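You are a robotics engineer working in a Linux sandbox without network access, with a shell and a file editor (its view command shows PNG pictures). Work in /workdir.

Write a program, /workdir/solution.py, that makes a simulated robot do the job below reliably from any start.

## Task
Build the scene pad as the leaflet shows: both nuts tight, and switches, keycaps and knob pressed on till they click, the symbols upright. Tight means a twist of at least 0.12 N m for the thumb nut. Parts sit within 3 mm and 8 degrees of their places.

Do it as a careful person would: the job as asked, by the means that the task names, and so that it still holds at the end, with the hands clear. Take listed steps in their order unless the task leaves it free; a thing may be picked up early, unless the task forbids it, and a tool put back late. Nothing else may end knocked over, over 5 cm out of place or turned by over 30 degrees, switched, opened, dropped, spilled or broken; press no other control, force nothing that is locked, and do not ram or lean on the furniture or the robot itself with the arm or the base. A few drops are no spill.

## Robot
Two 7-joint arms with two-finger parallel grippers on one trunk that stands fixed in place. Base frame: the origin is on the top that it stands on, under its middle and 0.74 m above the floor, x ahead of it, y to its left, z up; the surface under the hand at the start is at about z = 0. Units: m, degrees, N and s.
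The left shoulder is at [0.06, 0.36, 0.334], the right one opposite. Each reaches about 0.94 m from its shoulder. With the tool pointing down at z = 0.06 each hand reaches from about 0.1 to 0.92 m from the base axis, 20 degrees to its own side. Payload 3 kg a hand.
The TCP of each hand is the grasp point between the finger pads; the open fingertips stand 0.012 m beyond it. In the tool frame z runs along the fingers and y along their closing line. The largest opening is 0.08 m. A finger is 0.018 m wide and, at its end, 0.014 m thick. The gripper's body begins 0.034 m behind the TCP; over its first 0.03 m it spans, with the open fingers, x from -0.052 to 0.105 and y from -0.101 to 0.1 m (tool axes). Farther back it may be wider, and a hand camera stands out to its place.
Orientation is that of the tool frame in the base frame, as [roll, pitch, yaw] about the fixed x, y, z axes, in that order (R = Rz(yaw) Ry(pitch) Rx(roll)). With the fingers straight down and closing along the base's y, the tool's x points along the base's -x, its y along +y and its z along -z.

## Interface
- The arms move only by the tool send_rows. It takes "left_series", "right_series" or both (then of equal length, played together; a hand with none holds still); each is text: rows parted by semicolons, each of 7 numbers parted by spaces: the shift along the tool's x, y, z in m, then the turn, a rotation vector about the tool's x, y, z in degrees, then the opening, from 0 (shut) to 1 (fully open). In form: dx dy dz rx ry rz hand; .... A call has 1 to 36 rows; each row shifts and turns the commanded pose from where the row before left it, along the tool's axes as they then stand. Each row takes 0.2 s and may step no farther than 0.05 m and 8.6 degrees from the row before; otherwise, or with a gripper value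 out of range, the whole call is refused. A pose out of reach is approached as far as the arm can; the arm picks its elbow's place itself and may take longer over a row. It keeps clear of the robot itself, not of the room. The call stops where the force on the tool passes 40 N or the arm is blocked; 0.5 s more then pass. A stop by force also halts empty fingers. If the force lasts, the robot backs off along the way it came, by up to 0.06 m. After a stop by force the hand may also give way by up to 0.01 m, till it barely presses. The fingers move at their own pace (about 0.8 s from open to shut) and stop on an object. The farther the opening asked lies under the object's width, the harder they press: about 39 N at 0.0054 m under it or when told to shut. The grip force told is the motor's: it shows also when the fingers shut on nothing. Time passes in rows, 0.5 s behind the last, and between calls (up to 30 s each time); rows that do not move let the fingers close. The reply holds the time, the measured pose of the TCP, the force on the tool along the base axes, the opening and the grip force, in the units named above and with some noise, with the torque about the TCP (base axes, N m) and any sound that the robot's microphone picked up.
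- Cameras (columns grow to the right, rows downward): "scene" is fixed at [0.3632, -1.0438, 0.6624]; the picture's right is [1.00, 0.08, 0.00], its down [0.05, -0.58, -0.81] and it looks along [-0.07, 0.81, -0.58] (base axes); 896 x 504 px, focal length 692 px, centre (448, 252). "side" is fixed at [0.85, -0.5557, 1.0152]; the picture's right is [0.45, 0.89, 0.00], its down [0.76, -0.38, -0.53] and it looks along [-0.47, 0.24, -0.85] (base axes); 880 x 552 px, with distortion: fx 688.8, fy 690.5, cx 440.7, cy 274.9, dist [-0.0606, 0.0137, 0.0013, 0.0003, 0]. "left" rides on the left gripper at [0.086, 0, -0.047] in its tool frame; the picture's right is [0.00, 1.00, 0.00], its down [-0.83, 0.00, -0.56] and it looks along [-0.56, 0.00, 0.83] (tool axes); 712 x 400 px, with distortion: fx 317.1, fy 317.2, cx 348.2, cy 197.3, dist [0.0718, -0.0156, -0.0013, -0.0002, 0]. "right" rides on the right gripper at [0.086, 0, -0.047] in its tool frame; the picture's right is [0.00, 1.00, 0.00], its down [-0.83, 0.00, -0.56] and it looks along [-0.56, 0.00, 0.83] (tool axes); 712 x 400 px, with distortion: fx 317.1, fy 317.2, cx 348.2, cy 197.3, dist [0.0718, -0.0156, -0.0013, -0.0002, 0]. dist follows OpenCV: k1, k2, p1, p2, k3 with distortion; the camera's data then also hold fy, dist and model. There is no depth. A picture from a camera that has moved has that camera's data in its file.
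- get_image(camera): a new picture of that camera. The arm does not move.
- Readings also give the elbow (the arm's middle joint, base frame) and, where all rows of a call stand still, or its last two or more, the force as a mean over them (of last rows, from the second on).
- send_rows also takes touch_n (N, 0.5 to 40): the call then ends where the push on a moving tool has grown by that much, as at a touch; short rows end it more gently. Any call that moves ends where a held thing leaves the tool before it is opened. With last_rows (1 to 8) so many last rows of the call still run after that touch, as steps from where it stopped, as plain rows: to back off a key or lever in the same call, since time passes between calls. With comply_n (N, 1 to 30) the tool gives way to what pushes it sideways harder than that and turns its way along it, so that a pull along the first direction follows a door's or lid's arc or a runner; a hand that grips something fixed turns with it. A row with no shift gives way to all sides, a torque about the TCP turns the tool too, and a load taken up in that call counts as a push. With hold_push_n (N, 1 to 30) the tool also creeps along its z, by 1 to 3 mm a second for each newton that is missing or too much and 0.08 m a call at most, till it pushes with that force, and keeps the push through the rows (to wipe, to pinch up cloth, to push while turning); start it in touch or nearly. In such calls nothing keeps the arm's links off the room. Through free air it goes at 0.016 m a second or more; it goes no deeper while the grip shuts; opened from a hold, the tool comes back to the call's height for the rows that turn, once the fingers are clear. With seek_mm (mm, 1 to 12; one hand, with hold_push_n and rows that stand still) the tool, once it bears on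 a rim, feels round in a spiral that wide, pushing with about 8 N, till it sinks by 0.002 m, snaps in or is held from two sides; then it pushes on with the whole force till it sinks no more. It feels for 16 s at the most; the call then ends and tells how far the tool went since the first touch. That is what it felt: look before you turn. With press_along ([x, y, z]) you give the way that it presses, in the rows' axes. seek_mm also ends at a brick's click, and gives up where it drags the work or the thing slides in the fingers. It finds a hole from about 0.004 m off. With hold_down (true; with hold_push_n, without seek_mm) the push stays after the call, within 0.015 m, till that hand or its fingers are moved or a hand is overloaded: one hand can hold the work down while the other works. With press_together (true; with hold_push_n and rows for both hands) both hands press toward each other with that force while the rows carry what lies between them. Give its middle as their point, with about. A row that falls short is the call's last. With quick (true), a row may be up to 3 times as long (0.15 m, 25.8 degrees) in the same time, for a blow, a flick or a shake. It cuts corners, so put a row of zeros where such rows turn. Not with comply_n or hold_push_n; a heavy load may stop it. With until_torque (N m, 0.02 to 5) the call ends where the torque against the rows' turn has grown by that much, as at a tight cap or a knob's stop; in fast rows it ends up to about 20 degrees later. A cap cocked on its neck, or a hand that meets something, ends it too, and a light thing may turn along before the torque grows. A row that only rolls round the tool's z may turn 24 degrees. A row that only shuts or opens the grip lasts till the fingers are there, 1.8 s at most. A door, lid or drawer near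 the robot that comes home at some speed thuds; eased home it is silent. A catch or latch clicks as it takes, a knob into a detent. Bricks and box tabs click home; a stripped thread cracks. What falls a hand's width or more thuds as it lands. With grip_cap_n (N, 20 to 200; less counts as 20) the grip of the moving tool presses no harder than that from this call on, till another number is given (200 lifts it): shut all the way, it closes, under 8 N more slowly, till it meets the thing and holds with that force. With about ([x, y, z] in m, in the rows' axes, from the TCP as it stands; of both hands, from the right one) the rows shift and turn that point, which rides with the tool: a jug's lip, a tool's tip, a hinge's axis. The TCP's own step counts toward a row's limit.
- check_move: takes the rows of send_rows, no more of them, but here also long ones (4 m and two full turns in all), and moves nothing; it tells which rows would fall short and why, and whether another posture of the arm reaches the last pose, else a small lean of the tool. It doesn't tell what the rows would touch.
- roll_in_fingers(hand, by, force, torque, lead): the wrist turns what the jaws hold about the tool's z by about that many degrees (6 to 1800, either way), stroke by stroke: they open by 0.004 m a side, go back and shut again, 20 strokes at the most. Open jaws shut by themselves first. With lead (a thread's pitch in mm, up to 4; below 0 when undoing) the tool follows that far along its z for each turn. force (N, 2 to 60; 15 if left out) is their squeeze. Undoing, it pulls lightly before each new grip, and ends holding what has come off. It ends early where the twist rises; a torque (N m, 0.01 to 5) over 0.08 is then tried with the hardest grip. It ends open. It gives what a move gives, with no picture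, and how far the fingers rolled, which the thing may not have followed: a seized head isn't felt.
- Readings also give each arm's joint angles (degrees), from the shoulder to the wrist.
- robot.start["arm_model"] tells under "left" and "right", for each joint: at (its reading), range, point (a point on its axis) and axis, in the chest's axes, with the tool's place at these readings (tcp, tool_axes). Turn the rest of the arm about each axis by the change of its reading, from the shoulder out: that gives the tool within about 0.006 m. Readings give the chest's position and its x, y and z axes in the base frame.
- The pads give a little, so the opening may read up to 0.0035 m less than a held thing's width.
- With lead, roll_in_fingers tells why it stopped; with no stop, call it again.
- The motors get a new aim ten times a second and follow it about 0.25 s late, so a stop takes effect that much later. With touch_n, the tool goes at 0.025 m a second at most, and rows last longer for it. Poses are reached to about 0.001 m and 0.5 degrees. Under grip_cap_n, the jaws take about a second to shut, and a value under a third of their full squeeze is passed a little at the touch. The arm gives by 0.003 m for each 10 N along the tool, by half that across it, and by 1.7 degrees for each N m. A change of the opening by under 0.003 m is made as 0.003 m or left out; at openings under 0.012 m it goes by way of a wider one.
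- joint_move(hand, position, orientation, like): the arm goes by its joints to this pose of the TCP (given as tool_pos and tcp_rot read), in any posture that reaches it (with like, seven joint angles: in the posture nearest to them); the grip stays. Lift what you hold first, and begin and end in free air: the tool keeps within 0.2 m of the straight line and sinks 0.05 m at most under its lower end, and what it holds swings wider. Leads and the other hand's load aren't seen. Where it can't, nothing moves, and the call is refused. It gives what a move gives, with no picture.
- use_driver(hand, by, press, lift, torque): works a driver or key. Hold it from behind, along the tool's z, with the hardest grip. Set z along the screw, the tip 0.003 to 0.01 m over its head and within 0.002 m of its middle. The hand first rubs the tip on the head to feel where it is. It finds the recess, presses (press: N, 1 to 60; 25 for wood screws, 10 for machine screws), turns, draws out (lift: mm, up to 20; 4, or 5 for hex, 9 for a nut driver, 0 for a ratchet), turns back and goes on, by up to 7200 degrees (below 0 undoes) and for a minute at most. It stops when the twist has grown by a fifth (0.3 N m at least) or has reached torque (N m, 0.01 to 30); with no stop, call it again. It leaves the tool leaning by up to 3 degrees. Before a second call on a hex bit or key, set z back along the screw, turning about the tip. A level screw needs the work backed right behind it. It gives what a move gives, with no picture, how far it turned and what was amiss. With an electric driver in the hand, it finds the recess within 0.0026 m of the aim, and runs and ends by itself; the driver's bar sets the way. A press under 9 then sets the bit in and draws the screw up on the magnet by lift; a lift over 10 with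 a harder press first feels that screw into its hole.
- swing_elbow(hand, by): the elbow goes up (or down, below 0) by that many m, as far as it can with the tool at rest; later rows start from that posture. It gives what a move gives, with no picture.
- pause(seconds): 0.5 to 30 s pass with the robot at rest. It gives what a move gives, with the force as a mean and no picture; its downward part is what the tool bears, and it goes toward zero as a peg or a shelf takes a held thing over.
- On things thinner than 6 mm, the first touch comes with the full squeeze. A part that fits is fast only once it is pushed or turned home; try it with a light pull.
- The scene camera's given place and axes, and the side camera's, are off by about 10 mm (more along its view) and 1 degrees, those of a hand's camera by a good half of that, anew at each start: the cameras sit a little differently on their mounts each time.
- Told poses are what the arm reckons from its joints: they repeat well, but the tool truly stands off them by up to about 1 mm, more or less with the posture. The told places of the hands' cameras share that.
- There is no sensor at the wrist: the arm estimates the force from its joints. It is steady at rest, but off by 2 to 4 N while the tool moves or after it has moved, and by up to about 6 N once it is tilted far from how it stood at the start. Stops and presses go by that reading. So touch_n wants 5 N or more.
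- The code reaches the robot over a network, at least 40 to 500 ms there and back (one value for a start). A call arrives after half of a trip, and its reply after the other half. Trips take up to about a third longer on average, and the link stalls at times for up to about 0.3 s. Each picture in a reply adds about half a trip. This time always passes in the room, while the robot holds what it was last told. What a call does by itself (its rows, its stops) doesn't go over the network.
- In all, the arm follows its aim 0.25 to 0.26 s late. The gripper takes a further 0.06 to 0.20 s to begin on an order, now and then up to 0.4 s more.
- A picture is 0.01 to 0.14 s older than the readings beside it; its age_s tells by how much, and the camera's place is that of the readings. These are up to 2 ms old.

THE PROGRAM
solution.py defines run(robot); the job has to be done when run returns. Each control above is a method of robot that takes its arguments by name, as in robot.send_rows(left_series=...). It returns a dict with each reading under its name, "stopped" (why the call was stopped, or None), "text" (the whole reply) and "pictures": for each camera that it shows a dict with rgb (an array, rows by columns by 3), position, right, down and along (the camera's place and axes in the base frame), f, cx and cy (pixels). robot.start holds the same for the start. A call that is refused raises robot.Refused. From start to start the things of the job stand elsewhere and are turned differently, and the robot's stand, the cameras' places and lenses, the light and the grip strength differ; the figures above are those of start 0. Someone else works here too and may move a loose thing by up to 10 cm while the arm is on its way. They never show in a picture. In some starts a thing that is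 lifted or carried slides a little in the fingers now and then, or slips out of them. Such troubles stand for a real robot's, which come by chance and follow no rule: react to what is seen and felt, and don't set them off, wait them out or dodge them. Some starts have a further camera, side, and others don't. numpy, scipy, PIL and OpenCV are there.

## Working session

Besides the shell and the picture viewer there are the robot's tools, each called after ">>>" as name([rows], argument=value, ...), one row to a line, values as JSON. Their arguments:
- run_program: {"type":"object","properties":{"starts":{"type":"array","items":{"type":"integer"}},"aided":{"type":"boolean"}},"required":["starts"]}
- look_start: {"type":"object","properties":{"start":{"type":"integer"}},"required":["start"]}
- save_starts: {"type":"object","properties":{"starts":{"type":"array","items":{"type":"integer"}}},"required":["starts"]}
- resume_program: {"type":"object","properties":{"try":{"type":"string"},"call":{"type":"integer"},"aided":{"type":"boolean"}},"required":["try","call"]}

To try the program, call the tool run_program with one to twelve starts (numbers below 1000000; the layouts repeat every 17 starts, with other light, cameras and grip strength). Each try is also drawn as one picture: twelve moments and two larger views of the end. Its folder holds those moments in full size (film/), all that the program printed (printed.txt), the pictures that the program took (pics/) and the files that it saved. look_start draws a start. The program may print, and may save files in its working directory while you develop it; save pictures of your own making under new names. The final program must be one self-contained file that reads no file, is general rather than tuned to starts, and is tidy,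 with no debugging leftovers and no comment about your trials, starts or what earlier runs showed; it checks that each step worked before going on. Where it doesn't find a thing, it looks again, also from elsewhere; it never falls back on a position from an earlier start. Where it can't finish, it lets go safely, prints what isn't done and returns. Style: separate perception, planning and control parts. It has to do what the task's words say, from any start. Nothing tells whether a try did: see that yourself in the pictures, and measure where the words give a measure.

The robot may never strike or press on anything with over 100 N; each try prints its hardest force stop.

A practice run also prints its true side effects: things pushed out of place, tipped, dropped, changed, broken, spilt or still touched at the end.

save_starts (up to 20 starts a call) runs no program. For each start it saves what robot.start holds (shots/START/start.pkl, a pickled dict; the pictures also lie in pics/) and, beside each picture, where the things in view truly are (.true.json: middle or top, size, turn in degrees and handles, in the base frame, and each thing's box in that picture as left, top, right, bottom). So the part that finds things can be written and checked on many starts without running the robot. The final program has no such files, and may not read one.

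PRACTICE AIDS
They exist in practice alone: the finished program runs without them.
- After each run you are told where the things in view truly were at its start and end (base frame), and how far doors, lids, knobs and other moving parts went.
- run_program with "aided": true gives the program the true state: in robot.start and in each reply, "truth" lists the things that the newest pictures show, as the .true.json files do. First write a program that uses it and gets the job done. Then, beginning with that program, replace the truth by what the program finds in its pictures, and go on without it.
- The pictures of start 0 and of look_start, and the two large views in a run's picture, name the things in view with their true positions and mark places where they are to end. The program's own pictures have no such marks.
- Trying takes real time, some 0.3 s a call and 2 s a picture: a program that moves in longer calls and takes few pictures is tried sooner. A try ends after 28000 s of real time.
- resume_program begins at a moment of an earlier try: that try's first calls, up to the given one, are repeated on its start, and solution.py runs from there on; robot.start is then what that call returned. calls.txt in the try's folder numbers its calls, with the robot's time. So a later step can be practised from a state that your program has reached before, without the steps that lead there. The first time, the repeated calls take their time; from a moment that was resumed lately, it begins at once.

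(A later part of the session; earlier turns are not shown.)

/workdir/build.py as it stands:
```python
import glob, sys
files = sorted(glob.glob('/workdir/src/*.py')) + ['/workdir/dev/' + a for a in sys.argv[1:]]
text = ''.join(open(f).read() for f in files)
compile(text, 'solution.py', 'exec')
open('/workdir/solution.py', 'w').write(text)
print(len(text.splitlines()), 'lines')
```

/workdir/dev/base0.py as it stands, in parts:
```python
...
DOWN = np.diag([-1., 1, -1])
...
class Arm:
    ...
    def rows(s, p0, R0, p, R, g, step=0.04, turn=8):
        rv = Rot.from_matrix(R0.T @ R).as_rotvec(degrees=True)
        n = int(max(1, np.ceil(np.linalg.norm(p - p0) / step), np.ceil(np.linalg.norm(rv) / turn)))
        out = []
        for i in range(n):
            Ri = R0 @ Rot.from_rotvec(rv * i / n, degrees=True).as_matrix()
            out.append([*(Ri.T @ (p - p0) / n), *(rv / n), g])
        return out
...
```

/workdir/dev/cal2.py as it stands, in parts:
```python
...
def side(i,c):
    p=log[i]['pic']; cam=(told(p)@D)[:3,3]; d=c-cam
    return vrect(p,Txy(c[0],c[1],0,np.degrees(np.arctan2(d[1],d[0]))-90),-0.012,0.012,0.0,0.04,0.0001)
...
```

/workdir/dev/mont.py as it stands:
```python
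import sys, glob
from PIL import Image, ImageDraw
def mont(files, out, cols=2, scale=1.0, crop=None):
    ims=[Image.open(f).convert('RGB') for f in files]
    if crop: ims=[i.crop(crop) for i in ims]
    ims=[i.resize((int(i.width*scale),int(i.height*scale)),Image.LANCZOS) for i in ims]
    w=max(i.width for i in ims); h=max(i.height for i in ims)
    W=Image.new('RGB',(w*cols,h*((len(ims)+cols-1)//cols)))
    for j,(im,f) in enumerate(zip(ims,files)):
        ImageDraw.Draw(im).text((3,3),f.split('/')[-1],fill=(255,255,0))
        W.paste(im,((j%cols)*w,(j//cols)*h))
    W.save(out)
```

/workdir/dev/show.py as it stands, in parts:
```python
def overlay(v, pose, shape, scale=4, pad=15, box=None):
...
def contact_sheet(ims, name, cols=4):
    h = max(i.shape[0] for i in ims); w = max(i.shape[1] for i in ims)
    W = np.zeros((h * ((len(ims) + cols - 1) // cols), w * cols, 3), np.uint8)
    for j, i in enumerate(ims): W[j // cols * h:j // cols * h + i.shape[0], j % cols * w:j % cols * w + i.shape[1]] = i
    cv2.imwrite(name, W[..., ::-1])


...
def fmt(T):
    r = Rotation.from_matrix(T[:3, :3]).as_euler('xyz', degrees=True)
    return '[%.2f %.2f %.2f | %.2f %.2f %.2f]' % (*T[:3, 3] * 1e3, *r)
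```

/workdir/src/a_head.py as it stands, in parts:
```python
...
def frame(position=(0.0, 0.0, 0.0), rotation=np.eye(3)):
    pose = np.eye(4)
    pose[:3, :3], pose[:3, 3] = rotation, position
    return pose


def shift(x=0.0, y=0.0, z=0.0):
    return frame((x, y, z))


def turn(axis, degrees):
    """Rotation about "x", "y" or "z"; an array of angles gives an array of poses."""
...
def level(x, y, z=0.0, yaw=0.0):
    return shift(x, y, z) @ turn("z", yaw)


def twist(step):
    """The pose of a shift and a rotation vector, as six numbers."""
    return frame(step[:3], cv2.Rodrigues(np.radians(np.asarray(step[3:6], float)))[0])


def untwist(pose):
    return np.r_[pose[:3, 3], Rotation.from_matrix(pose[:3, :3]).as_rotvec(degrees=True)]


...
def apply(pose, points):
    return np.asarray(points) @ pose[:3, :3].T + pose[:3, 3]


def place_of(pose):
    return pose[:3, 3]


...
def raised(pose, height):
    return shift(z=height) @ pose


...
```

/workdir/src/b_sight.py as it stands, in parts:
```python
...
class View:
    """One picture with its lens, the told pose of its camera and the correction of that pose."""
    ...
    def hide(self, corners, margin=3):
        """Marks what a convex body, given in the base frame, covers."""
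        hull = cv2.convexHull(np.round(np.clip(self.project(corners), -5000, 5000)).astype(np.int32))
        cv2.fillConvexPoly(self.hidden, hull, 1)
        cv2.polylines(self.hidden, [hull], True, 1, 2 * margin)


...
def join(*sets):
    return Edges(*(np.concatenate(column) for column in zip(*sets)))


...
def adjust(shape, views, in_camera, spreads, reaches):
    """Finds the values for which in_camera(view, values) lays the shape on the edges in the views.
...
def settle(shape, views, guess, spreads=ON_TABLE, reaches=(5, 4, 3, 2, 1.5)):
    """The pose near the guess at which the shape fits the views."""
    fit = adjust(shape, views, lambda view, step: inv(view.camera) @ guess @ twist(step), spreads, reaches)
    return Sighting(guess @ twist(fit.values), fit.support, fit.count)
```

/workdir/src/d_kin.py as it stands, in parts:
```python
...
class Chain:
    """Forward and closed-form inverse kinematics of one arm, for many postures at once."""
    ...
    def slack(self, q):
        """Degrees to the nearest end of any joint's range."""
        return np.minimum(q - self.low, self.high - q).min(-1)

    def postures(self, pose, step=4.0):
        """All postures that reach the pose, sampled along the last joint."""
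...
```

View /workdir/tmp/a.png

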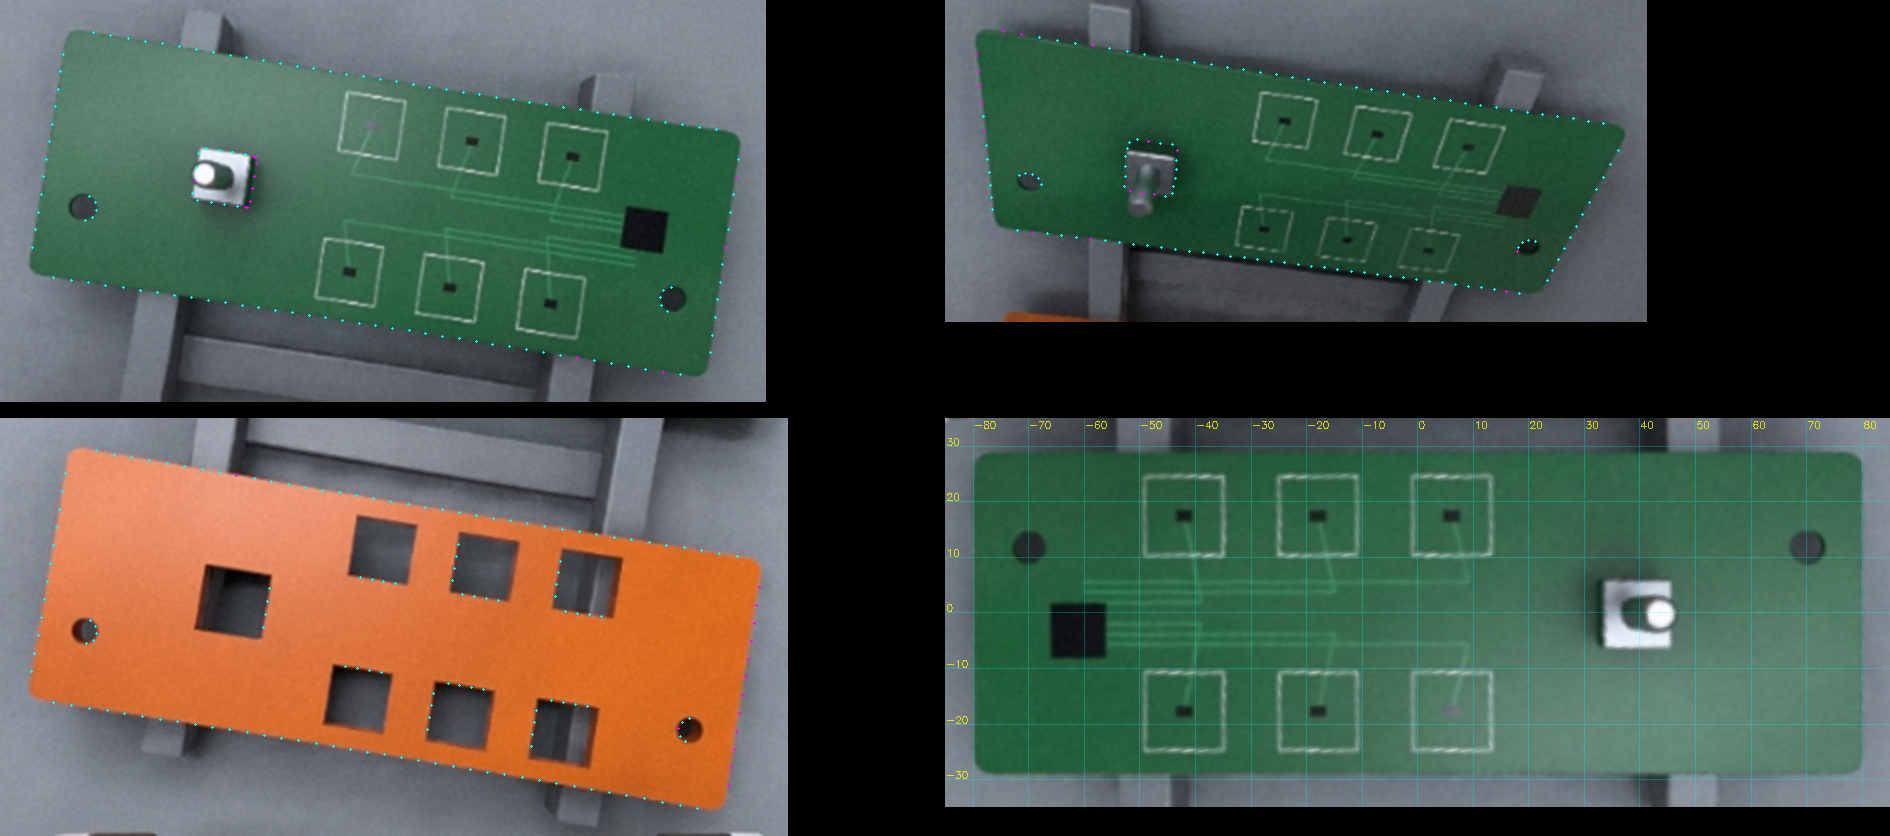

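```bash
cd /workdir; cat > dev/x_hand.py <<'E'

import pickle
np.set_printoptions(precision=3, suppress=True, linewidth=170)

def rows_between(start, end, opening, step=0.04, swing=7.0):
    gap = untwist(inv(start) @ end)
    count = int(max(1, np.ceil(norm(gap[:3]) / step - 1e-6), np.ceil(norm(gap[3:]) / swing - 1e-6)))
    poses = [start @ twist(gap * k / count) for k in range(count + 1)]
    return [[*untwist(inv(a) @ b), opening] for a, b in zip(poses, poses[1:])]

class Rig:
    def __init__(self, robot):
        self.robot, self.readings = robot, robot.start
        self.log = []
        self.left, self.right = Hand(self, 'left'), Hand(self, 'right')
    def call(self, name, **arguments):
        reply = getattr(self.robot, name)(**arguments)
        if 'time_s' in reply: self.readings = reply
        return reply
    def save(self): pickle.dump(self.log, open('log.pkl', 'wb'))

class Hand:
    def __init__(self, rig, side):
        self.rig, self.side = rig, side
        self.aim = self.pose
        self.opening = 1.0 if self.read('finger_force') < 5 and self.read('finger_gap') > 0.075 else (0.0 if self.read('finger_force') > 5 else self.read('finger_gap') / 0.08)
        self.fix = np.eye(4)
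        self.mount = None
        self.chain = Chain(side, [[-164, 164], [-99, 99], [-164, 164], [6, 174], [-164, 164], [-33, 179], [-209, 119]])
    def read(self, name): return self.rig.readings[f'{self.side}_{name}']
    @property
    def q(self): return np.array(self.read('joint angles'))
    @property
    def pose(self): return frame(self.read('tool_pos'), Rotation.from_euler('xyz', self.read('tcp_rot'), degrees=True).as_matrix())
    def report(self, tag, r):
        known = ('time_s', 'stopped', 'text', 'pictures', 'chest position', 'chest axes', 'head pan, tilt', 'truth', 'taken')
        extra = {k: v for k, v in r.items() if k not in known and not k.startswith(('left_', 'right_'))}
        lines = [l for l in r['text'].split('\n') if not l.startswith(('left_', 'right_', 'time_s', 'chest', 'head'))]
        e = untwist(inv(self.aim) @ self.pose)
        print(f"{r['time_s']:.1f} {self.side[0]} {tag} {fmt(self.pose)} off {e[:3]*1e3} {e[3:]} F {self.read('force')} M {self.read('moment')} gap {self.read('finger_gap')*1e3:.1f} grip {self.read('finger_force')}", lines or '')
    def send(self, rows, tag='rows', **options):
        for i in range(0, len(rows), 36):
            text = '; '.join(' '.join('%.6f' % v for v in row) for row in rows[i:i + 36])
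            r = self.rig.call('send_rows', **{self.side + '_series': text}, **options)
            for row in rows[i:i + 36]: self.aim = self.aim @ twist(row)
            self.report(tag, r)
            if r['stopped'] or 'hold_push_n' in options or np.abs(untwist(inv(self.aim) @ self.pose)[:3]).max() > 0.015:
                self.aim = self.pose
                break
        return r
    def go(self, target, step=0.04, tag='go', **options):
        return self.send(rows_between(self.aim, target, self.opening, step), tag, **options)
    def still(self, n=1, tag='still', **options):
        return self.send([[0] * 6 + [self.opening]] * n, tag, **options)
    def grip(self, gap, **options):
        self.opening = gap / 0.08
        return self.still(1, 'grip', **options)
    def jump(self, target):
        qs = self.chain.postures(target, 2)
        cost = np.abs(qs - self.q).sum(1) * 0.1 + np.abs(qs[:, 2]) + 3 * np.maximum(0, 15 - self.chain.slack(qs))
        q = qs[np.argmin(cost)]
        r = self.rig.call('joint_move', hand=self.side, position=place_of(target).tolist(), orientation=Rotation.from_matrix(target[:3, :3]).as_euler('xyz', degrees=True).tolist(), like=q.tolist())
        self.aim = target
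        self.report('jump %s' % self.q, r)
    def look(self, tag=''):
        pic = self.rig.call('get_image', camera=self.side)['pictures'][self.side]
        v = View(pic, self.fix, self.pose)
        if self.mount is None: self.mount = inv(self.pose) @ v.told
        v.tool = v.told @ inv(self.mount)
        g = self.read('finger_gap') / 2
        self.rig.log.append(dict(tag=tag, hand=self.side, pic=pic, tool=v.tool, gap=2 * g, fix=self.fix, q=self.q))
        hide_fingers(v, 2 * g)
        return v

def hide_fingers(v, gap):
    g = gap / 2
    for s in (1, -1):
        pts = [(x, s * (g + y), z) for x in (-0.0095, 0.0095) for y, z in ((0, FINGERTIP), (0.0145, FINGERTIP), (0.0, -0.035), (0.028, -0.03))]
        v.hide(apply(v.tool, pts))

MOUNT = frame((0.086, 0, -0.047), Rotation.from_matrix(np.array([[0, 1, 0], [-0.8274, 0, -0.5617], [-0.5617, 0, 0.8274]]).T).as_matrix())
def looking(point, yaw, lean, distance):
    """tool pose from which the camera looks at the point"""
    return level(*point, yaw) @ DOWN @ turn('y', 34.2 - lean) @ frame(rotation=MOUNT[:3, :3]) @ shift(z=-distance) @ inv(MOUNT)

def calibrate(hand, guess, yaws):
    views = []
    for k, (yaw, lean, d) in enumerate(yaws):
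        T = looking(apply(guess, (0, 0, 0.01)), yaw, lean, d)
        hand.jump(T) if k == 0 else hand.go(T)
        views.append(hand.look('cal'))
    f = adjust(base_edges, views, lambda v, x: inv(v.told @ twist(x[:6])) @ guess @ twist(x[6:]), [6e-3] * 3 + [.6] * 3 + [10e-3, 10e-3, 1e-3, .05, .05, 3], [30, 25, 20, 15, 10, 8, 5, 3, 2, 2])
    hand.fix = twist(f.values[:6])
    base = guess @ twist(f.values[6:])
    print('fix', f.values[:6].tolist(), 'base', fmt(base), f.support, f.count)
    return base
E
cat > dev/x1.py <<'E'

def run(robot):
    rig = Rig(robot); L, R = rig.left, rig.right
    L.go(raised(L.pose, 0.1)); L.jump(level(0.3, 0.5, 0.4) @ DOWN)
    base = calibrate(R, level(0.297, -0.180, 0, -43.5), [(46, 34, 0.19), (0, 34, 0.17), (90, 34, 0.17), (46, 10, 0.16), (46, 55, 0.19), (-44, 34, 0.2)])
    ims = []
    guess = level(0.399, -0.084, 0.002, -39) @ turn('x', 4)
    vs = []
    for yaw in (-39, 51):
        R.go(looking((0.399, -0.084, 0.004), yaw, 34, 0.17)); vs.append(R.look('board'))
    s = settle(board_edges, vs, guess, ANYHOW, (10, 8, 5, 3, 2, 1.5)); print('board', fmt(s.pose), s[1:])
    ims += [overlay(v, s.pose, board_edges, 2) for v in vs]
    # base seen from the placing posture
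    G = shift(38 * MM, 0, 1.6 * MM + FINGERTIP + 1.0 * MM) @ turn('z', 90) @ DOWN
    R.go(raised(base @ shift(z=0.05) @ G, 0.03)); v = R.look('base'); b = settle(base_edges, [v], base, ANYHOW); print('base', fmt(b.pose), b[1:])
    ims.append(overlay(v, b.pose, base_edges, 2))
    R.go(base @ shift(z=0.04) @ G); v = R.look('base'); b = settle(base_edges, [v], base, ANYHOW); print('base', fmt(b.pose), b[1:])
    ims.append(overlay(v, b.pose, base_edges, 2))
    R.go(raised(R.aim, 0.04))
    R.opening = 0.4
    R.go(s.pose @ shift(z=0.05) @ G); v = R.look('board'); s = settle(board_edges, [v], s.pose, ANYHOW); print('board', fmt(s.pose), s[1:])
    R.go(s.pose @ G, 0.01, touch_n=8); v = R.look('board'); s = settle(board_edges, [v], s.pose, ANYHOW); print('board', fmt(s.pose), s[1:])
    R.grip(0); v = R.look('board'); s = settle(board_edges, [v], s.pose, ANYHOW); print('board', fmt(s.pose), s[1:])
    held = inv(v.tool) @ s.pose; print('held', fmt(inv(held)))
    ims.append(overlay(v, s.pose, board_edges, 2))
    R.go(raised(R.aim, 0.06), 0.015)
    for k in range(3):
        v = R.look('held'); s = settle(board_edges, [v], v.tool @ held, ANYHOW); held = inv(v.tool) @ s.pose; print('held', fmt(inv(held)), s[1:])
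        if k == 0: R.go(b.pose @ shift(z=0.06) @ inv(held), 0.02)
        if k == 1: R.go(b.pose @ shift(z=0.039) @ inv(held), 0.01)
    ims.append(overlay(v, s.pose, board_edges, 2))
    print('board on base', fmt(inv(b.pose) @ s.pose))
    b2 = settle(base_edges, [v], b.pose, ANYHOW); print('base', fmt(b2.pose), b2[1:])
    R.go(b.pose @ shift(z=0.013) @ inv(held), 0.002, touch_n=6)
    v = R.look('placed'); s = settle(board_edges, [v], v.tool @ held, ANYHOW); print('board on base', fmt(inv(b.pose) @ s.pose), s[1:])
    ims.append(overlay(v, s.pose, board_edges, 2))
    contact_sheet(ims, 'x.png', 2)
    rig.save()
E
python build.py show.py x_hand.py x1.py
```

```text
613 lines
```

>>> run_program(starts=[0])

```text
start 0: the program ran to its end; ended at 47 s after 37 calls; force stops 1, the hardest at 40 N; side effects: pad board is still touched; picture: runs/007_start0/film.png
truly, at the start (base frame, m): scene pad board middle [0.399, -0.084, 0.012], turned -39.0 degrees; switch plate middle [0.204, 0.007, 0.015], turned -23.0 degrees; thumb nut middle [0.428, -0.256, 0.006], turned 136.0 degrees; thumb nut middle [0.505, -0.188, 0.006], turned 92.0 degrees; key switch middle [0.317, -0.329, 0.008], turned -54.0 degrees; key switch middle [0.395, -0.42, 0.008], turned 49.0 degrees; key switch middle [0.464, -0.313, 0.008], turned 138.0 degrees; key switch middle [0.433, -0.211, 0.008], turned -68.0 degrees; key switch middle [0.258, -0.416, 0.008], turned 111.0 degrees; key switch middle [0.223, -0.282, 0.008], turned 42.0 degrees; record keycap middle [0.217, -0.465, 0.005], turned -7.0 degrees; play keycap middle [0.55, -0.365, 0.005], turned 21.0 degrees; pause keycap middle [0.492, -0.407, 0.005], turned -6.0 degrees; stop keycap middle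 [0.399, -0.285, 0.005], turned 77.0 degrees; plus keycap middle [0.347, -0.402, 0.005], turned 143.0 degrees; minus keycap middle [0.555, -0.211, 0.005], turned 10.0 degrees
truly, at the end (base frame, m): scene pad board middle [0.301, -0.195, 0.026], turned -45.0 degrees; switch plate middle [0.204, 0.007, 0.015], turned -23.0 degrees; thumb nut middle [0.428, -0.256, 0.006], turned 136.0 degrees; thumb nut middle [0.505, -0.188, 0.006], turned 92.0 degrees; key switch middle [0.317, -0.329, 0.008], turned -54.0 degrees; key switch middle [0.395, -0.42, 0.008], turned 49.0 degrees; key switch middle [0.464, -0.313, 0.008], turned 138.0 degrees; key switch middle [0.433, -0.211, 0.008], turned -68.0 degrees; key switch middle [0.258, -0.416, 0.008], turned 111.0 degrees; key switch middle [0.223, -0.282, 0.008], turned 42.0 degrees; record keycap middle [0.217, -0.465, 0.005], turned -7.0 degrees; play keycap middle [0.55, -0.365, 0.005], turned 21.0 degrees; pause keycap middle [0.492, -0.407, 0.005], turned -6.0 degrees; stop keycap middle [0.399, -0.285, 0.005], turned 77.0 degrees; plus keycap middle [0.347, -0.402, 0.005], turned 143.0 degrees; minus keycap middle [0.555, -0.211, 0.005], turned 10.0 degrees
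.9), 130)
35.2 r go [427.40 -107.10 15.60 | 179.60 2.90 -129.00] off [0.092 0.958 0.707] [-0.105  0.123 -0.229] F [-0.7, -0.4, 1.0] M [0.09, 0.12, 0.11] gap 32.0 grip 0.1 ["right joints allow a turn about the tool's z of: [190.0, -140.0]", 'stops so far: 1, the hardest at 40 N']
board [398.58 -82.84 2.09 | 2.76 0.46 -39.39] (np.float64(0.8089887640449438), 89)
36.6 r grip [427.40 -107.00 15.70 | 179.60 2.90 -129.00] off [0.009 1.022 0.612] [-0.105  0.123 -0.229] F [-0.8, -0.1, 0.9] M [0.08, 0.12, 0.13] gap 10.8 grip 38.8 ["right joints allow a turn about the tool's z of: [190.0, -140.0]", 'stops so far: 1, the hardest at 40 N']
board [398.39 -82.06 1.27 | 3.07 0.57 -39.03] (np.float64(0.7848101265822784), 79)
held [38.68 -0.40 15.39 | -179.81 -0.20 -89.90]
38.5 r go [427.30 -106.90 76.00 | 179.60 2.90 -129.00] off [-0.021  1.164  0.314] [-0.105  0.123 -0.229] F [-0.1, 0.9, -1.2] M [0.18, 0.15, -0.02] gap 10.8 grip 39.1 ["right joints allow a turn about the tool's z of: [180.0, -180.0]", 'stops so far: 1, the hardest at 40 N']
held [39.44 0.64 14.46 | -179.99 0.28 -89.71] (np.float64(0.8026315789473685), 76)
41.1 r go [327.90 -221.80 74.80 | 179.60 0.50 -134.70] off [-0.374  0.315 -0.488] [-0.344  0.086 -0.47 ] F [-0.3, 0.6, -0.5] M [0.16, 0.19, 0.2] gap 10.8 grip 39.3 ["right joints allow a turn about the tool's z of: [190.0, -180.0]", 'stops so far: 1, the hardest at 40 N']
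held [39.14 0.43 14.73 | -179.80 0.27 -89.87] (np.float64(0.8717948717948718), 78)
42.7 r go [327.60 -222.00 52.90 | 179.70 0.40 -135.10] off [-0.108  0.062  0.675] [-0.434  0.18  -0.231] F [-0.9, -0.2, -0.3] M [0.15, 0.22, 0.23] gap 10.8 grip 38.7 ["right joints allow a turn about the tool's z of: [190.0, -170.0]", 'stops so far: 1, the hardest at 40 N']
held [39.37 0.70 14.47 | -179.89 0.32 -89.76] (np.float64(0.8461538461538461), 78)
board on base [0.61 0.03 39.09 | -0.23 0.37 0.09]
base [300.43 -194.37 -0.50 | 0.74 0.41 -45.29] (np.float64(0.6210526315789474), 190)
46.8 r go [327.90 -221.50 29.70 | 179.70 0.40 -135.10] off [-0.291  0.4   -2.381] [-0.342  0.222 -0.126] F [0.4, 0.4, 0.5] M [-0.03, 0.09, 0.2] gap 10.8 grip 38.7 ["right joints allow a turn about the tool's z of: [190.0, -130.0]", 'stops so far: 1, the hardest at 40 N', "stopped in row 14 (right hand): the force on the tool changed by as much as was asked; the commanded pose now lies on the row's line, as far along as the tool got"]
board on base [0.39 0.14 16.44 | -0.18 1.15 -0.08] (np.float64(0.7763157894736842), 76)
```

```bash
cd /workdir; cut -c1-260 runs/007_start0/printed.txt | head -32; cat runs/007_start0/calls.txt | cut -c1-100 | tail -22
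```

```text
1.3 l go [632.70 -14.40 390.40 | -180.00 0.00 -180.00] off [-0.3  0.3  0.5] [ 0. -0.  0.] F [0.4, 0.3, -1.5] M [-0.07, -0.09, -0.13] gap 79.9 grip 0.1 ["left joints allow a turn about the tool's z of: [250.0, -90.0]"]
2.7 l jump [29.7 16.6 -2.6 84.2  0.9 78.9 27. ] [637.00 58.60 415.10 | -179.80 0.20 179.90] off [-337.  -441.4  -15.1] [ 0.2 -0.2  0.1] F [-1.7, -0.3, 0.0] M [0.1, -0.18, -0.16] gap 79.9 grip 0.0 ['stops so far: 1, the hardest at 40 N', 'stopped (left hand): t
5.8 r jump [-11.  -29.9  65.7 173.6  55.9  33.3 -45.5] [283.10 -194.60 120.20 | -180.00 -0.50 -134.20] off [-0.175 -0.143  0.069] [-0.001  0.3    0.2  ] F [-0.3, 0.4, 0.6] M [0.16, -0.03, 0.29] gap 79.9 grip 0.1 ['stops so far: 1, the hardest at 40 N']
8.3 r go [288.10 -180.50 103.30 | -180.00 -0.20 -179.90] off [-0.259 -0.5    0.383] [ 0.  -0.  -0.1] F [-0.7, -0.7, 0.3] M [0.13, 0.01, 0.12] gap 79.9 grip 0.0 ["right joints allow a turn about the tool's z of: [130.0, -220.0]", 'stops so far: 1, the hardest a
12.0 r go [296.70 -189.60 103.50 | 179.70 -0.40 -89.80] off [0.442 0.3   0.185] [-0.299  0.201 -0.199] F [-0.8, 0.6, -0.4] M [-0.09, 0.33, 0.05] gap 79.9 grip 0.0 ["right joints allow a turn about the tool's z of: [220.0, -130.0]", 'stops so far: 1, the hardes
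14.6 r go [318.60 -158.10 88.80 | 179.70 -24.30 -133.90] off [ 0.379 -0.325  0.894] [-0.259  0.1   -0.091] F [-0.7, 0.4, 0.9] M [-0.01, 0.05, 0.17] gap 79.9 grip 0.0 ["right joints allow a turn about the tool's z of: [120.0, -200.0]", 'stops so far: 1, the har
16.8 r go [278.40 -199.80 99.40 | 180.00 5.60 -134.30] off [-27.071  -0.375  16.979] [ 0.069 15.2    0.293] F [-0.1, 0.4, -1.1] M [0.17, 0.32, 0.0] gap 79.9 grip 0.0 ['right hand out of reach, approached as far as the arm can: row 5 (row 5: joint 4 at its end 
20.5 r go [278.00 -162.00 128.50 | -179.70 -0.10 136.20] off [ 0.25  -0.25   0.064] [ 0.301 -0.101 -0.2  ] F [0.2, 0.2, -1.0] M [0.08, 0.18, 0.1] gap 79.9 grip 0.1 ["right joints allow a turn about the tool's z of: [80.0, -270.0]", 'stops so far: 1, the hardes
fix [-0.001545475393179438, 0.0009581704203794503, -0.0015190491610773537, -0.308691311044541, -0.344603971641202, -0.43467825387499076] base [299.70 -194.38 -0.44 | 0.09 0.02 -45.48] 0.9795053003533569 1415
22.6 r go [390.80 -77.20 96.70 | -179.60 -0.40 141.30] off [1.491 0.124 0.989] [ 0.402  0.199 -0.301] F [-1.0, 0.2, -0.2] M [0.02, -0.07, 0.21] gap 79.9 grip 0.0 ["right joints allow a turn about the tool's z of: [0.0, -270.0]", 'stops so far: 1, the hardest a
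26.2 r go [392.70 -91.20 97.30 | 179.90 -0.50 -128.70] off [0.401 0.365 0.385] [-0.098  0.3   -0.3  ] F [0.1, 1.5, -0.7] M [-0.07, 0.48, 0.02] gap 79.9 grip 0.1 ["right joints allow a turn about the tool's z of: [90.0, -180.0]", 'stops so far: 1, the hardest a
board [398.76 -83.48 1.86 | 2.55 0.27 -39.38] (np.float64(0.7209302325581395), 258)
28.0 r go [326.60 -221.70 94.20 | 179.90 0.30 -135.30] off [-0.123 -0.313  0.349] [-0.077 -0.215 -0.181] F [0.0, 1.4, 0.1] M [0.21, 0.3, 0.15] gap 79.9 grip 0.1 ["right joints allow a turn about the tool's z of: [180.0, -170.0]", 'stops so far: 1, the hardest 
base [299.97 -194.34 -0.25 | 0.19 0.15 -45.42] (np.float64(0.9768518518518519), 216)
29.3 r go [325.70 -221.40 53.70 | -180.00 0.00 -135.20] off [0.324 0.528 0.848] [ 0.023  0.085 -0.281] F [0.0, 1.4, 0.9] M [0.09, 0.22, 0.28] gap 79.9 grip 0.0 ["right joints allow a turn about the tool's z of: [190.0, -170.0]", 'stops so far: 1, the hardest a
base [299.96 -194.28 -0.11 | 0.31 0.07 -45.46] (np.float64(0.9597989949748744), 199)
30.6 r go [325.80 -220.80 94.30 | 179.90 0.10 -135.30] off [-0.169  0.886  0.249] [-0.077 -0.015 -0.181] F [-0.8, 1.2, -1.1] M [0.05, 0.0, 0.08] gap 79.9 grip 0.1 ["right joints allow a turn about the tool's z of: [180.0, -170.0]", 'stops so far: 1, the hardes
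32.1 r go [426.20 -109.70 66.60 | 179.60 2.30 -128.90] off [-0.029  0.46   0.014] [-0.146  0.25  -0.489] F [-1.3, 0.2, -0.3] M [0.04, 0.09, 0.06] gap 32.0 grip 0.1 ["right joints allow a turn about the tool's z of: [180.0, -170.0]", 'stops so far: 1, the harde
board [399.18 -82.98 1.53 | 3.02 0.31 -39.21] (np.float64(0.9), 130)
35.2 r go [427.40 -107.10 15.60 | 179.60 2.90 -129.00] off [0.092 0.958 0.707] [-0.105  0.123 -0.229] F [-0.7, -0.4, 1.0] M [0.09, 0.12, 0.11] gap 32.0 grip 0.1 ["right joints allow a turn about the tool's z of: [190.0, -140.0]", 'stops so far: 1, the hardest 
board [398.58 -82.84 2.09 | 2.76 0.46 -39.39] (np.float64(0.8089887640449438), 89)
36.6 r grip [427.40 -107.00 15.70 | 179.60 2.90 -129.00] off [0.009 1.022 0.612] [-0.105  0.123 -0.229] F [-0.8, -0.1, 0.9] M [0.08, 0.12, 0.13] gap 10.8 grip 38.8 ["right joints allow a turn about the tool's z of: [190.0, -140.0]", 'stops so far: 1, the harde
board [398.39 -82.06 1.27 | 3.07 0.57 -39.03] (np.float64(0.7848101265822784), 79)
held [38.68 -0.40 15.39 | -179.81 -0.20 -89.90]
38.5 r go [427.30 -106.90 76.00 | 179.60 2.90 -129.00] off [-0.021  1.164  0.314] [-0.105  0.123 -0.229] F [-0.1, 0.9, -1.2] M [0.18, 0.15, -0.02] gap 10.8 grip 39.1 ["right joints allow a turn about the tool's z of: [180.0, -180.0]", 'stops so far: 1, the har
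held [39.44 0.64 14.46 | -179.99 0.28 -89.71] (np.float64(0.8026315789473685), 76)
41.1 r go [327.90 -221.80 74.80 | 179.60 0.50 -134.70] off [-0.374  0.315 -0.488] [-0.344  0.086 -0.47 ] F [-0.3, 0.6, -0.5] M [0.16, 0.19, 0.2] gap 10.8 grip 39.3 ["right joints allow a turn about the tool's z of: [190.0, -180.0]", 'stops so far: 1, the harde
held [39.14 0.43 14.73 | -179.80 0.27 -89.87] (np.float64(0.8717948717948718), 78)
42.7 r go [327.60 -222.00 52.90 | 179.70 0.40 -135.10] off [-0.108  0.062  0.675] [-0.434  0.18  -0.231] F [-0.9, -0.2, -0.3] M [0.15, 0.22, 0.23] gap 10.8 grip 38.7 ["right joints allow a turn about the tool's z of: [190.0, -170.0]", 'stops so far: 1, the har
held [39.37 0.70 14.47 | -179.89 0.32 -89.76] (np.float64(0.8461538461538461), 78)
board on base [0.61 0.03 39.09 | -0.23 0.37 0.09]
base [300.43 -194.37 -0.50 | 0.74 0.41 -45.29] (np.float64(0.6210526315789474), 190)
16 22.8 s get_image
17 26.2 s send_rows
18 26.4 s get_image
19 28.0 s send_rows
20 28.3 s get_image
21 29.3 s send_rows
22 29.5 s get_image
23 30.6 s send_rows
24 32.1 s send_rows
25 32.3 s get_image
26 35.2 s send_rows
27 35.4 s get_image
28 36.6 s send_rows
29 36.8 s get_image
30 38.5 s send_rows
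31 38.6 s get_image
32 41.1 s send_rows
33 41.3 s get_image
34 42.7 s send_rows
35 42.9 s get_image
36 46.8 s send_rows
37 47.0 s get_image
```

View /workdir/runs/007_start0/x.png

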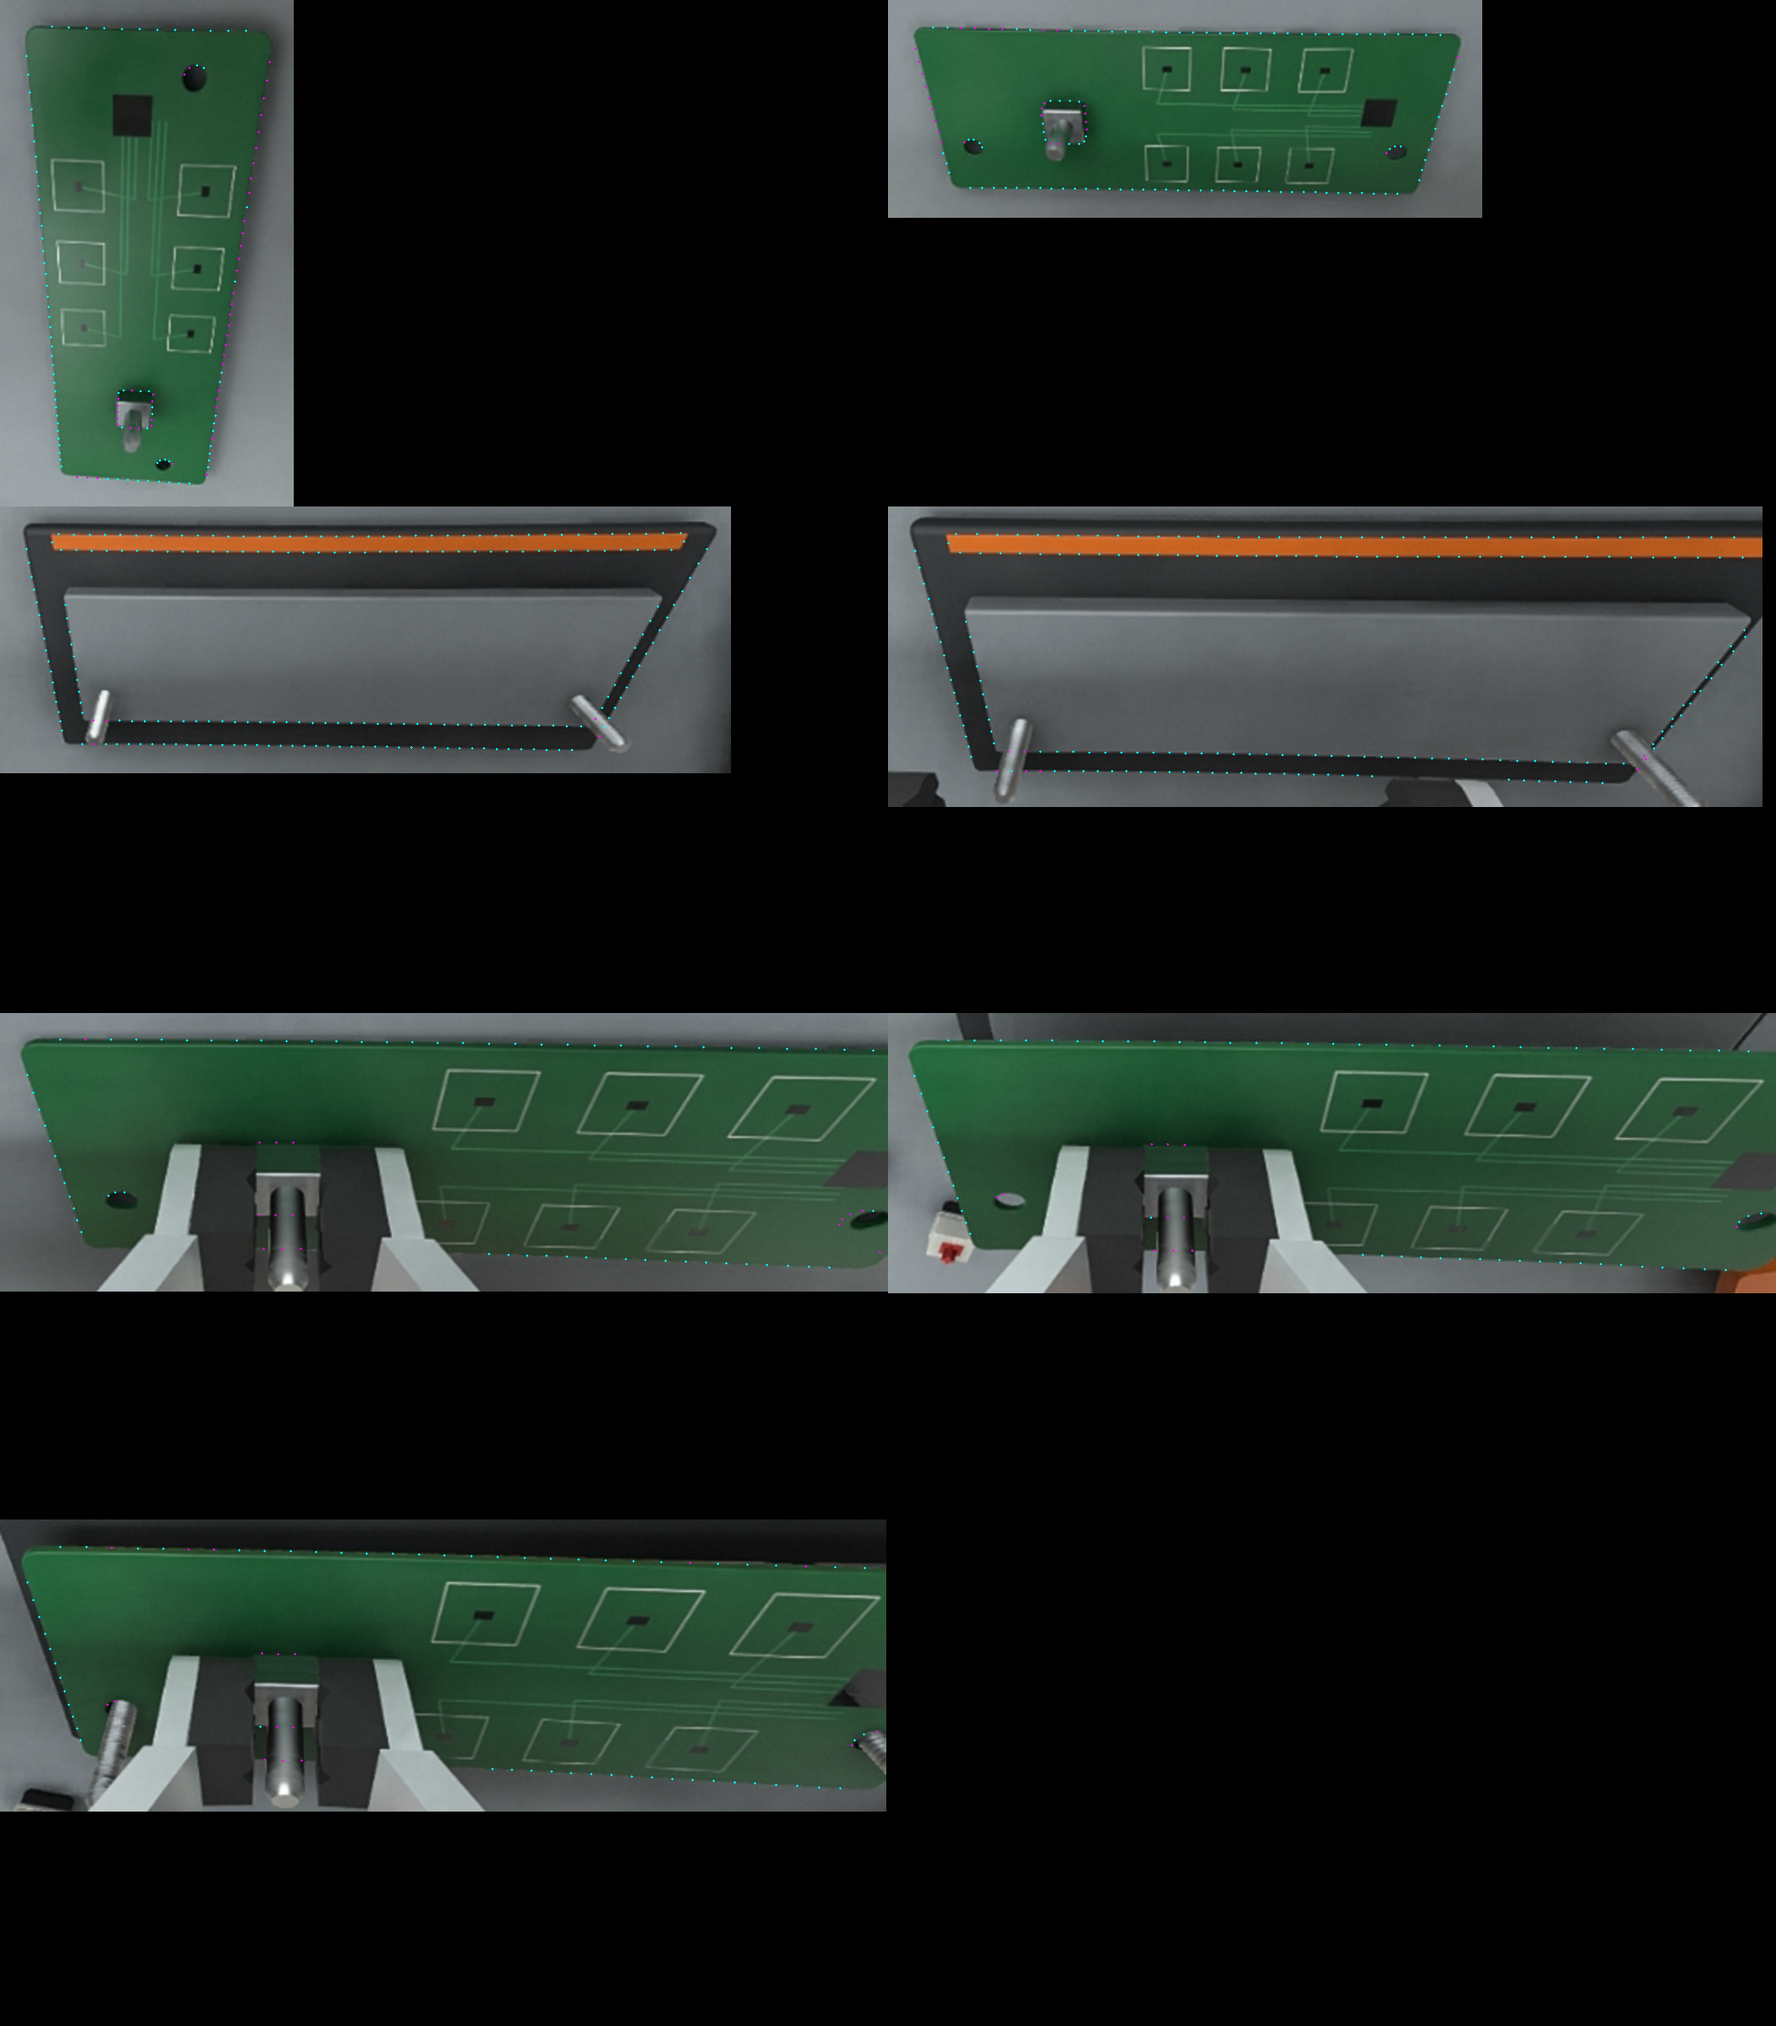

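```bash
cd /workdir; sed -n 2p runs/007_start0/printed.txt | cut -c200-900; ls runs/007_start0/film; python - <<'E'
import sys; sys.path.insert(0,'dev')
from mont import mont
import glob
f=sorted(glob.glob('runs/007_start0/film/*'))
mont(f[:2]+['start0/pics/000_side.png','start0/pics/000_left.png'],'tmp/a.png',2,0.9)
E
```

```text
tops so far: 1, the hardest at 40 N', 'stopped (left hand): the force on the tool passed its limit at 40 N (the readings are from after the stop); the commanded pose is now the measured one']
00_0s.png
01_6s.png
02_12s.png
03_12s.png
04_17s.png
05_23s.png
06_28s.png
07_35s.png
08_41s.png
09_41s.png
10_47s.png
11_47s.png
```

View /workdir/tmp/a.png

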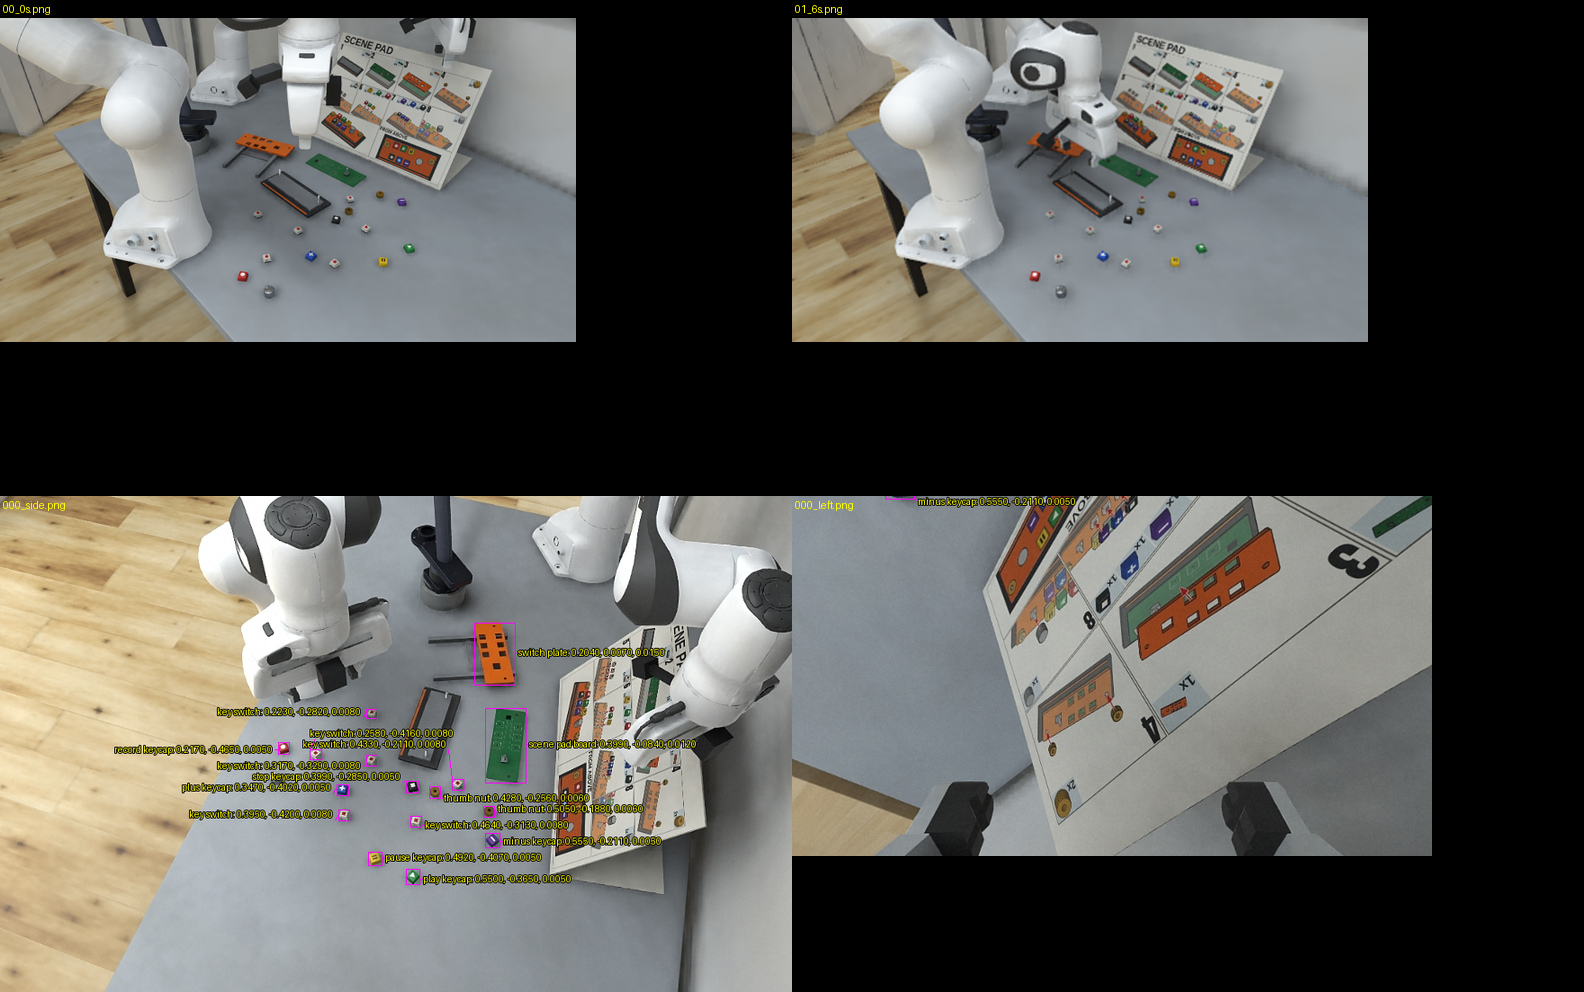

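```bash
cd /workdir; python - <<'E'
import re
s=open('dev/x_hand.py').read()
s=s.replace("if not l.startswith(('left_', 'right_', 'time_s', 'chest', 'head'))]","if not l.startswith(('left_', 'right_', 'time_s', 'chest', 'head', 'stops so', 'right joints allow', 'left joints allow'))]")
s=s.replace("""off {e[:3]*1e3} {e[3:]} F {self.read('force')} M {self.read('moment')} gap""","""off {np.round(e[:3]*1e3,1).tolist()} F {self.read('force')} Mz {self.read('moment')[2]} gap""")
s=s.replace("lines or '')","' / '.join(l[:330] for l in lines).replace(\"; the commanded pose now lies on the row's line, as far along as the tool got\", ''), extra or '')")
s+='''
FIX0 = twist([-0.001545475393179438, 0.0009581704203794503, -0.0015190491610773537, -0.308691311044541, -0.344603971641202, -0.43467825387499076])
BASE0 = level(0.29996, -0.19430, -0.0002, -45.46)
def sf(s): return fmt(s.pose) + ' %.2f/%d' % s[1:]
'''
open('dev/x_hand.py','w').write(s)
E
cat > dev/x2.py <<'E'

def run(robot):
    rig = Rig(robot); R = rig.right; R.fix = FIX0; base = BASE0; ims = []
    R.go(raised(R.aim, -0.004), 0.001, touch_n=12)
    v = R.look('placed'); s = settle(board_edges, [v], base @ shift(z=0.015), ANYHOW, (10, 8, 5, 3, 2)); print('board on base', fmt(inv(base) @ s.pose), s[1:])
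    R.grip(0.03); R.go(raised(R.aim, 0.06))
    v = R.look('placed'); s = settle(board_edges, [v], base @ shift(z=0.015), ANYHOW, (10, 8, 5, 3, 2)); print('board on base', fmt(inv(base) @ s.pose), s[1:])
    ims.append(overlay(v, s.pose, board_edges, 1.2))
    R.opening = 1.0
    G = shift(22 * MM, 0, FINGERTIP - 0.0 * MM) @ DOWN
    R.go(base @ shift(z=0.07) @ G)
    v = R.look('target'); t = settle(board_edges, [v], s.pose, ANYHOW); print('board on base', fmt(inv(base) @ t.pose), t[1:])
    b = settle(base_edges, [v], base, ANYHOW); print('base', sf(b))
    ims.append(overlay(v, t.pose, board_edges, 1.2))
    guess = level(0.204, 0.007, 0.012, -23)
    R.go(guess @ shift(z=0.07) @ G); v = R.look('plate'); s = settle(plate_edges, [v], guess, ANYHOW, (10, 8, 5, 3, 2)); print('plate', sf(s))
    R.go(s.pose @ shift(z=0.02) @ G); v = R.look('plate'); s = settle(plate_edges, [v], s.pose, ANYHOW); print('plate', sf(s))
    R.go(s.pose @ G, 0.01, touch_n=8)
    R.grip(0); v = R.look('plate'); s = settle(plate_edges, [v], s.pose, ANYHOW); print('plate', sf(s))
    held = inv(v.tool) @ s.pose; print('held', fmt(inv(held)))
    R.go(raised(R.aim, 0.06), 0.015)
    for k in range(3):
        v = R.look('held'); s = settle(plate_edges, [v], v.tool @ held, ANYHOW); held = inv(v.tool) @ s.pose; print('held', fmt(inv(held)), s[1:])
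        if k == 0: R.go(base @ shift(z=0.06) @ inv(held), 0.02)
        if k == 1: R.go(base @ shift(z=0.039) @ inv(held), 0.01)
    ims.append(overlay(v, s.pose, plate_edges, 1.2))
    print('plate on base', fmt(inv(base) @ s.pose))
    R.go(base @ shift(z=0.014) @ inv(held), 0.002, touch_n=6)
    v = R.look('placed'); s = settle(plate_edges, [v], v.tool @ held, ANYHOW); print('plate on base', fmt(inv(base) @ s.pose), s[1:])
    ims.append(overlay(v, s.pose, plate_edges, 1.2))
    contact_sheet(ims, 'x.png', 2)
    rig.save()
E
python build.py show.py x_hand.py x2.py
```

```text
611 lines
```

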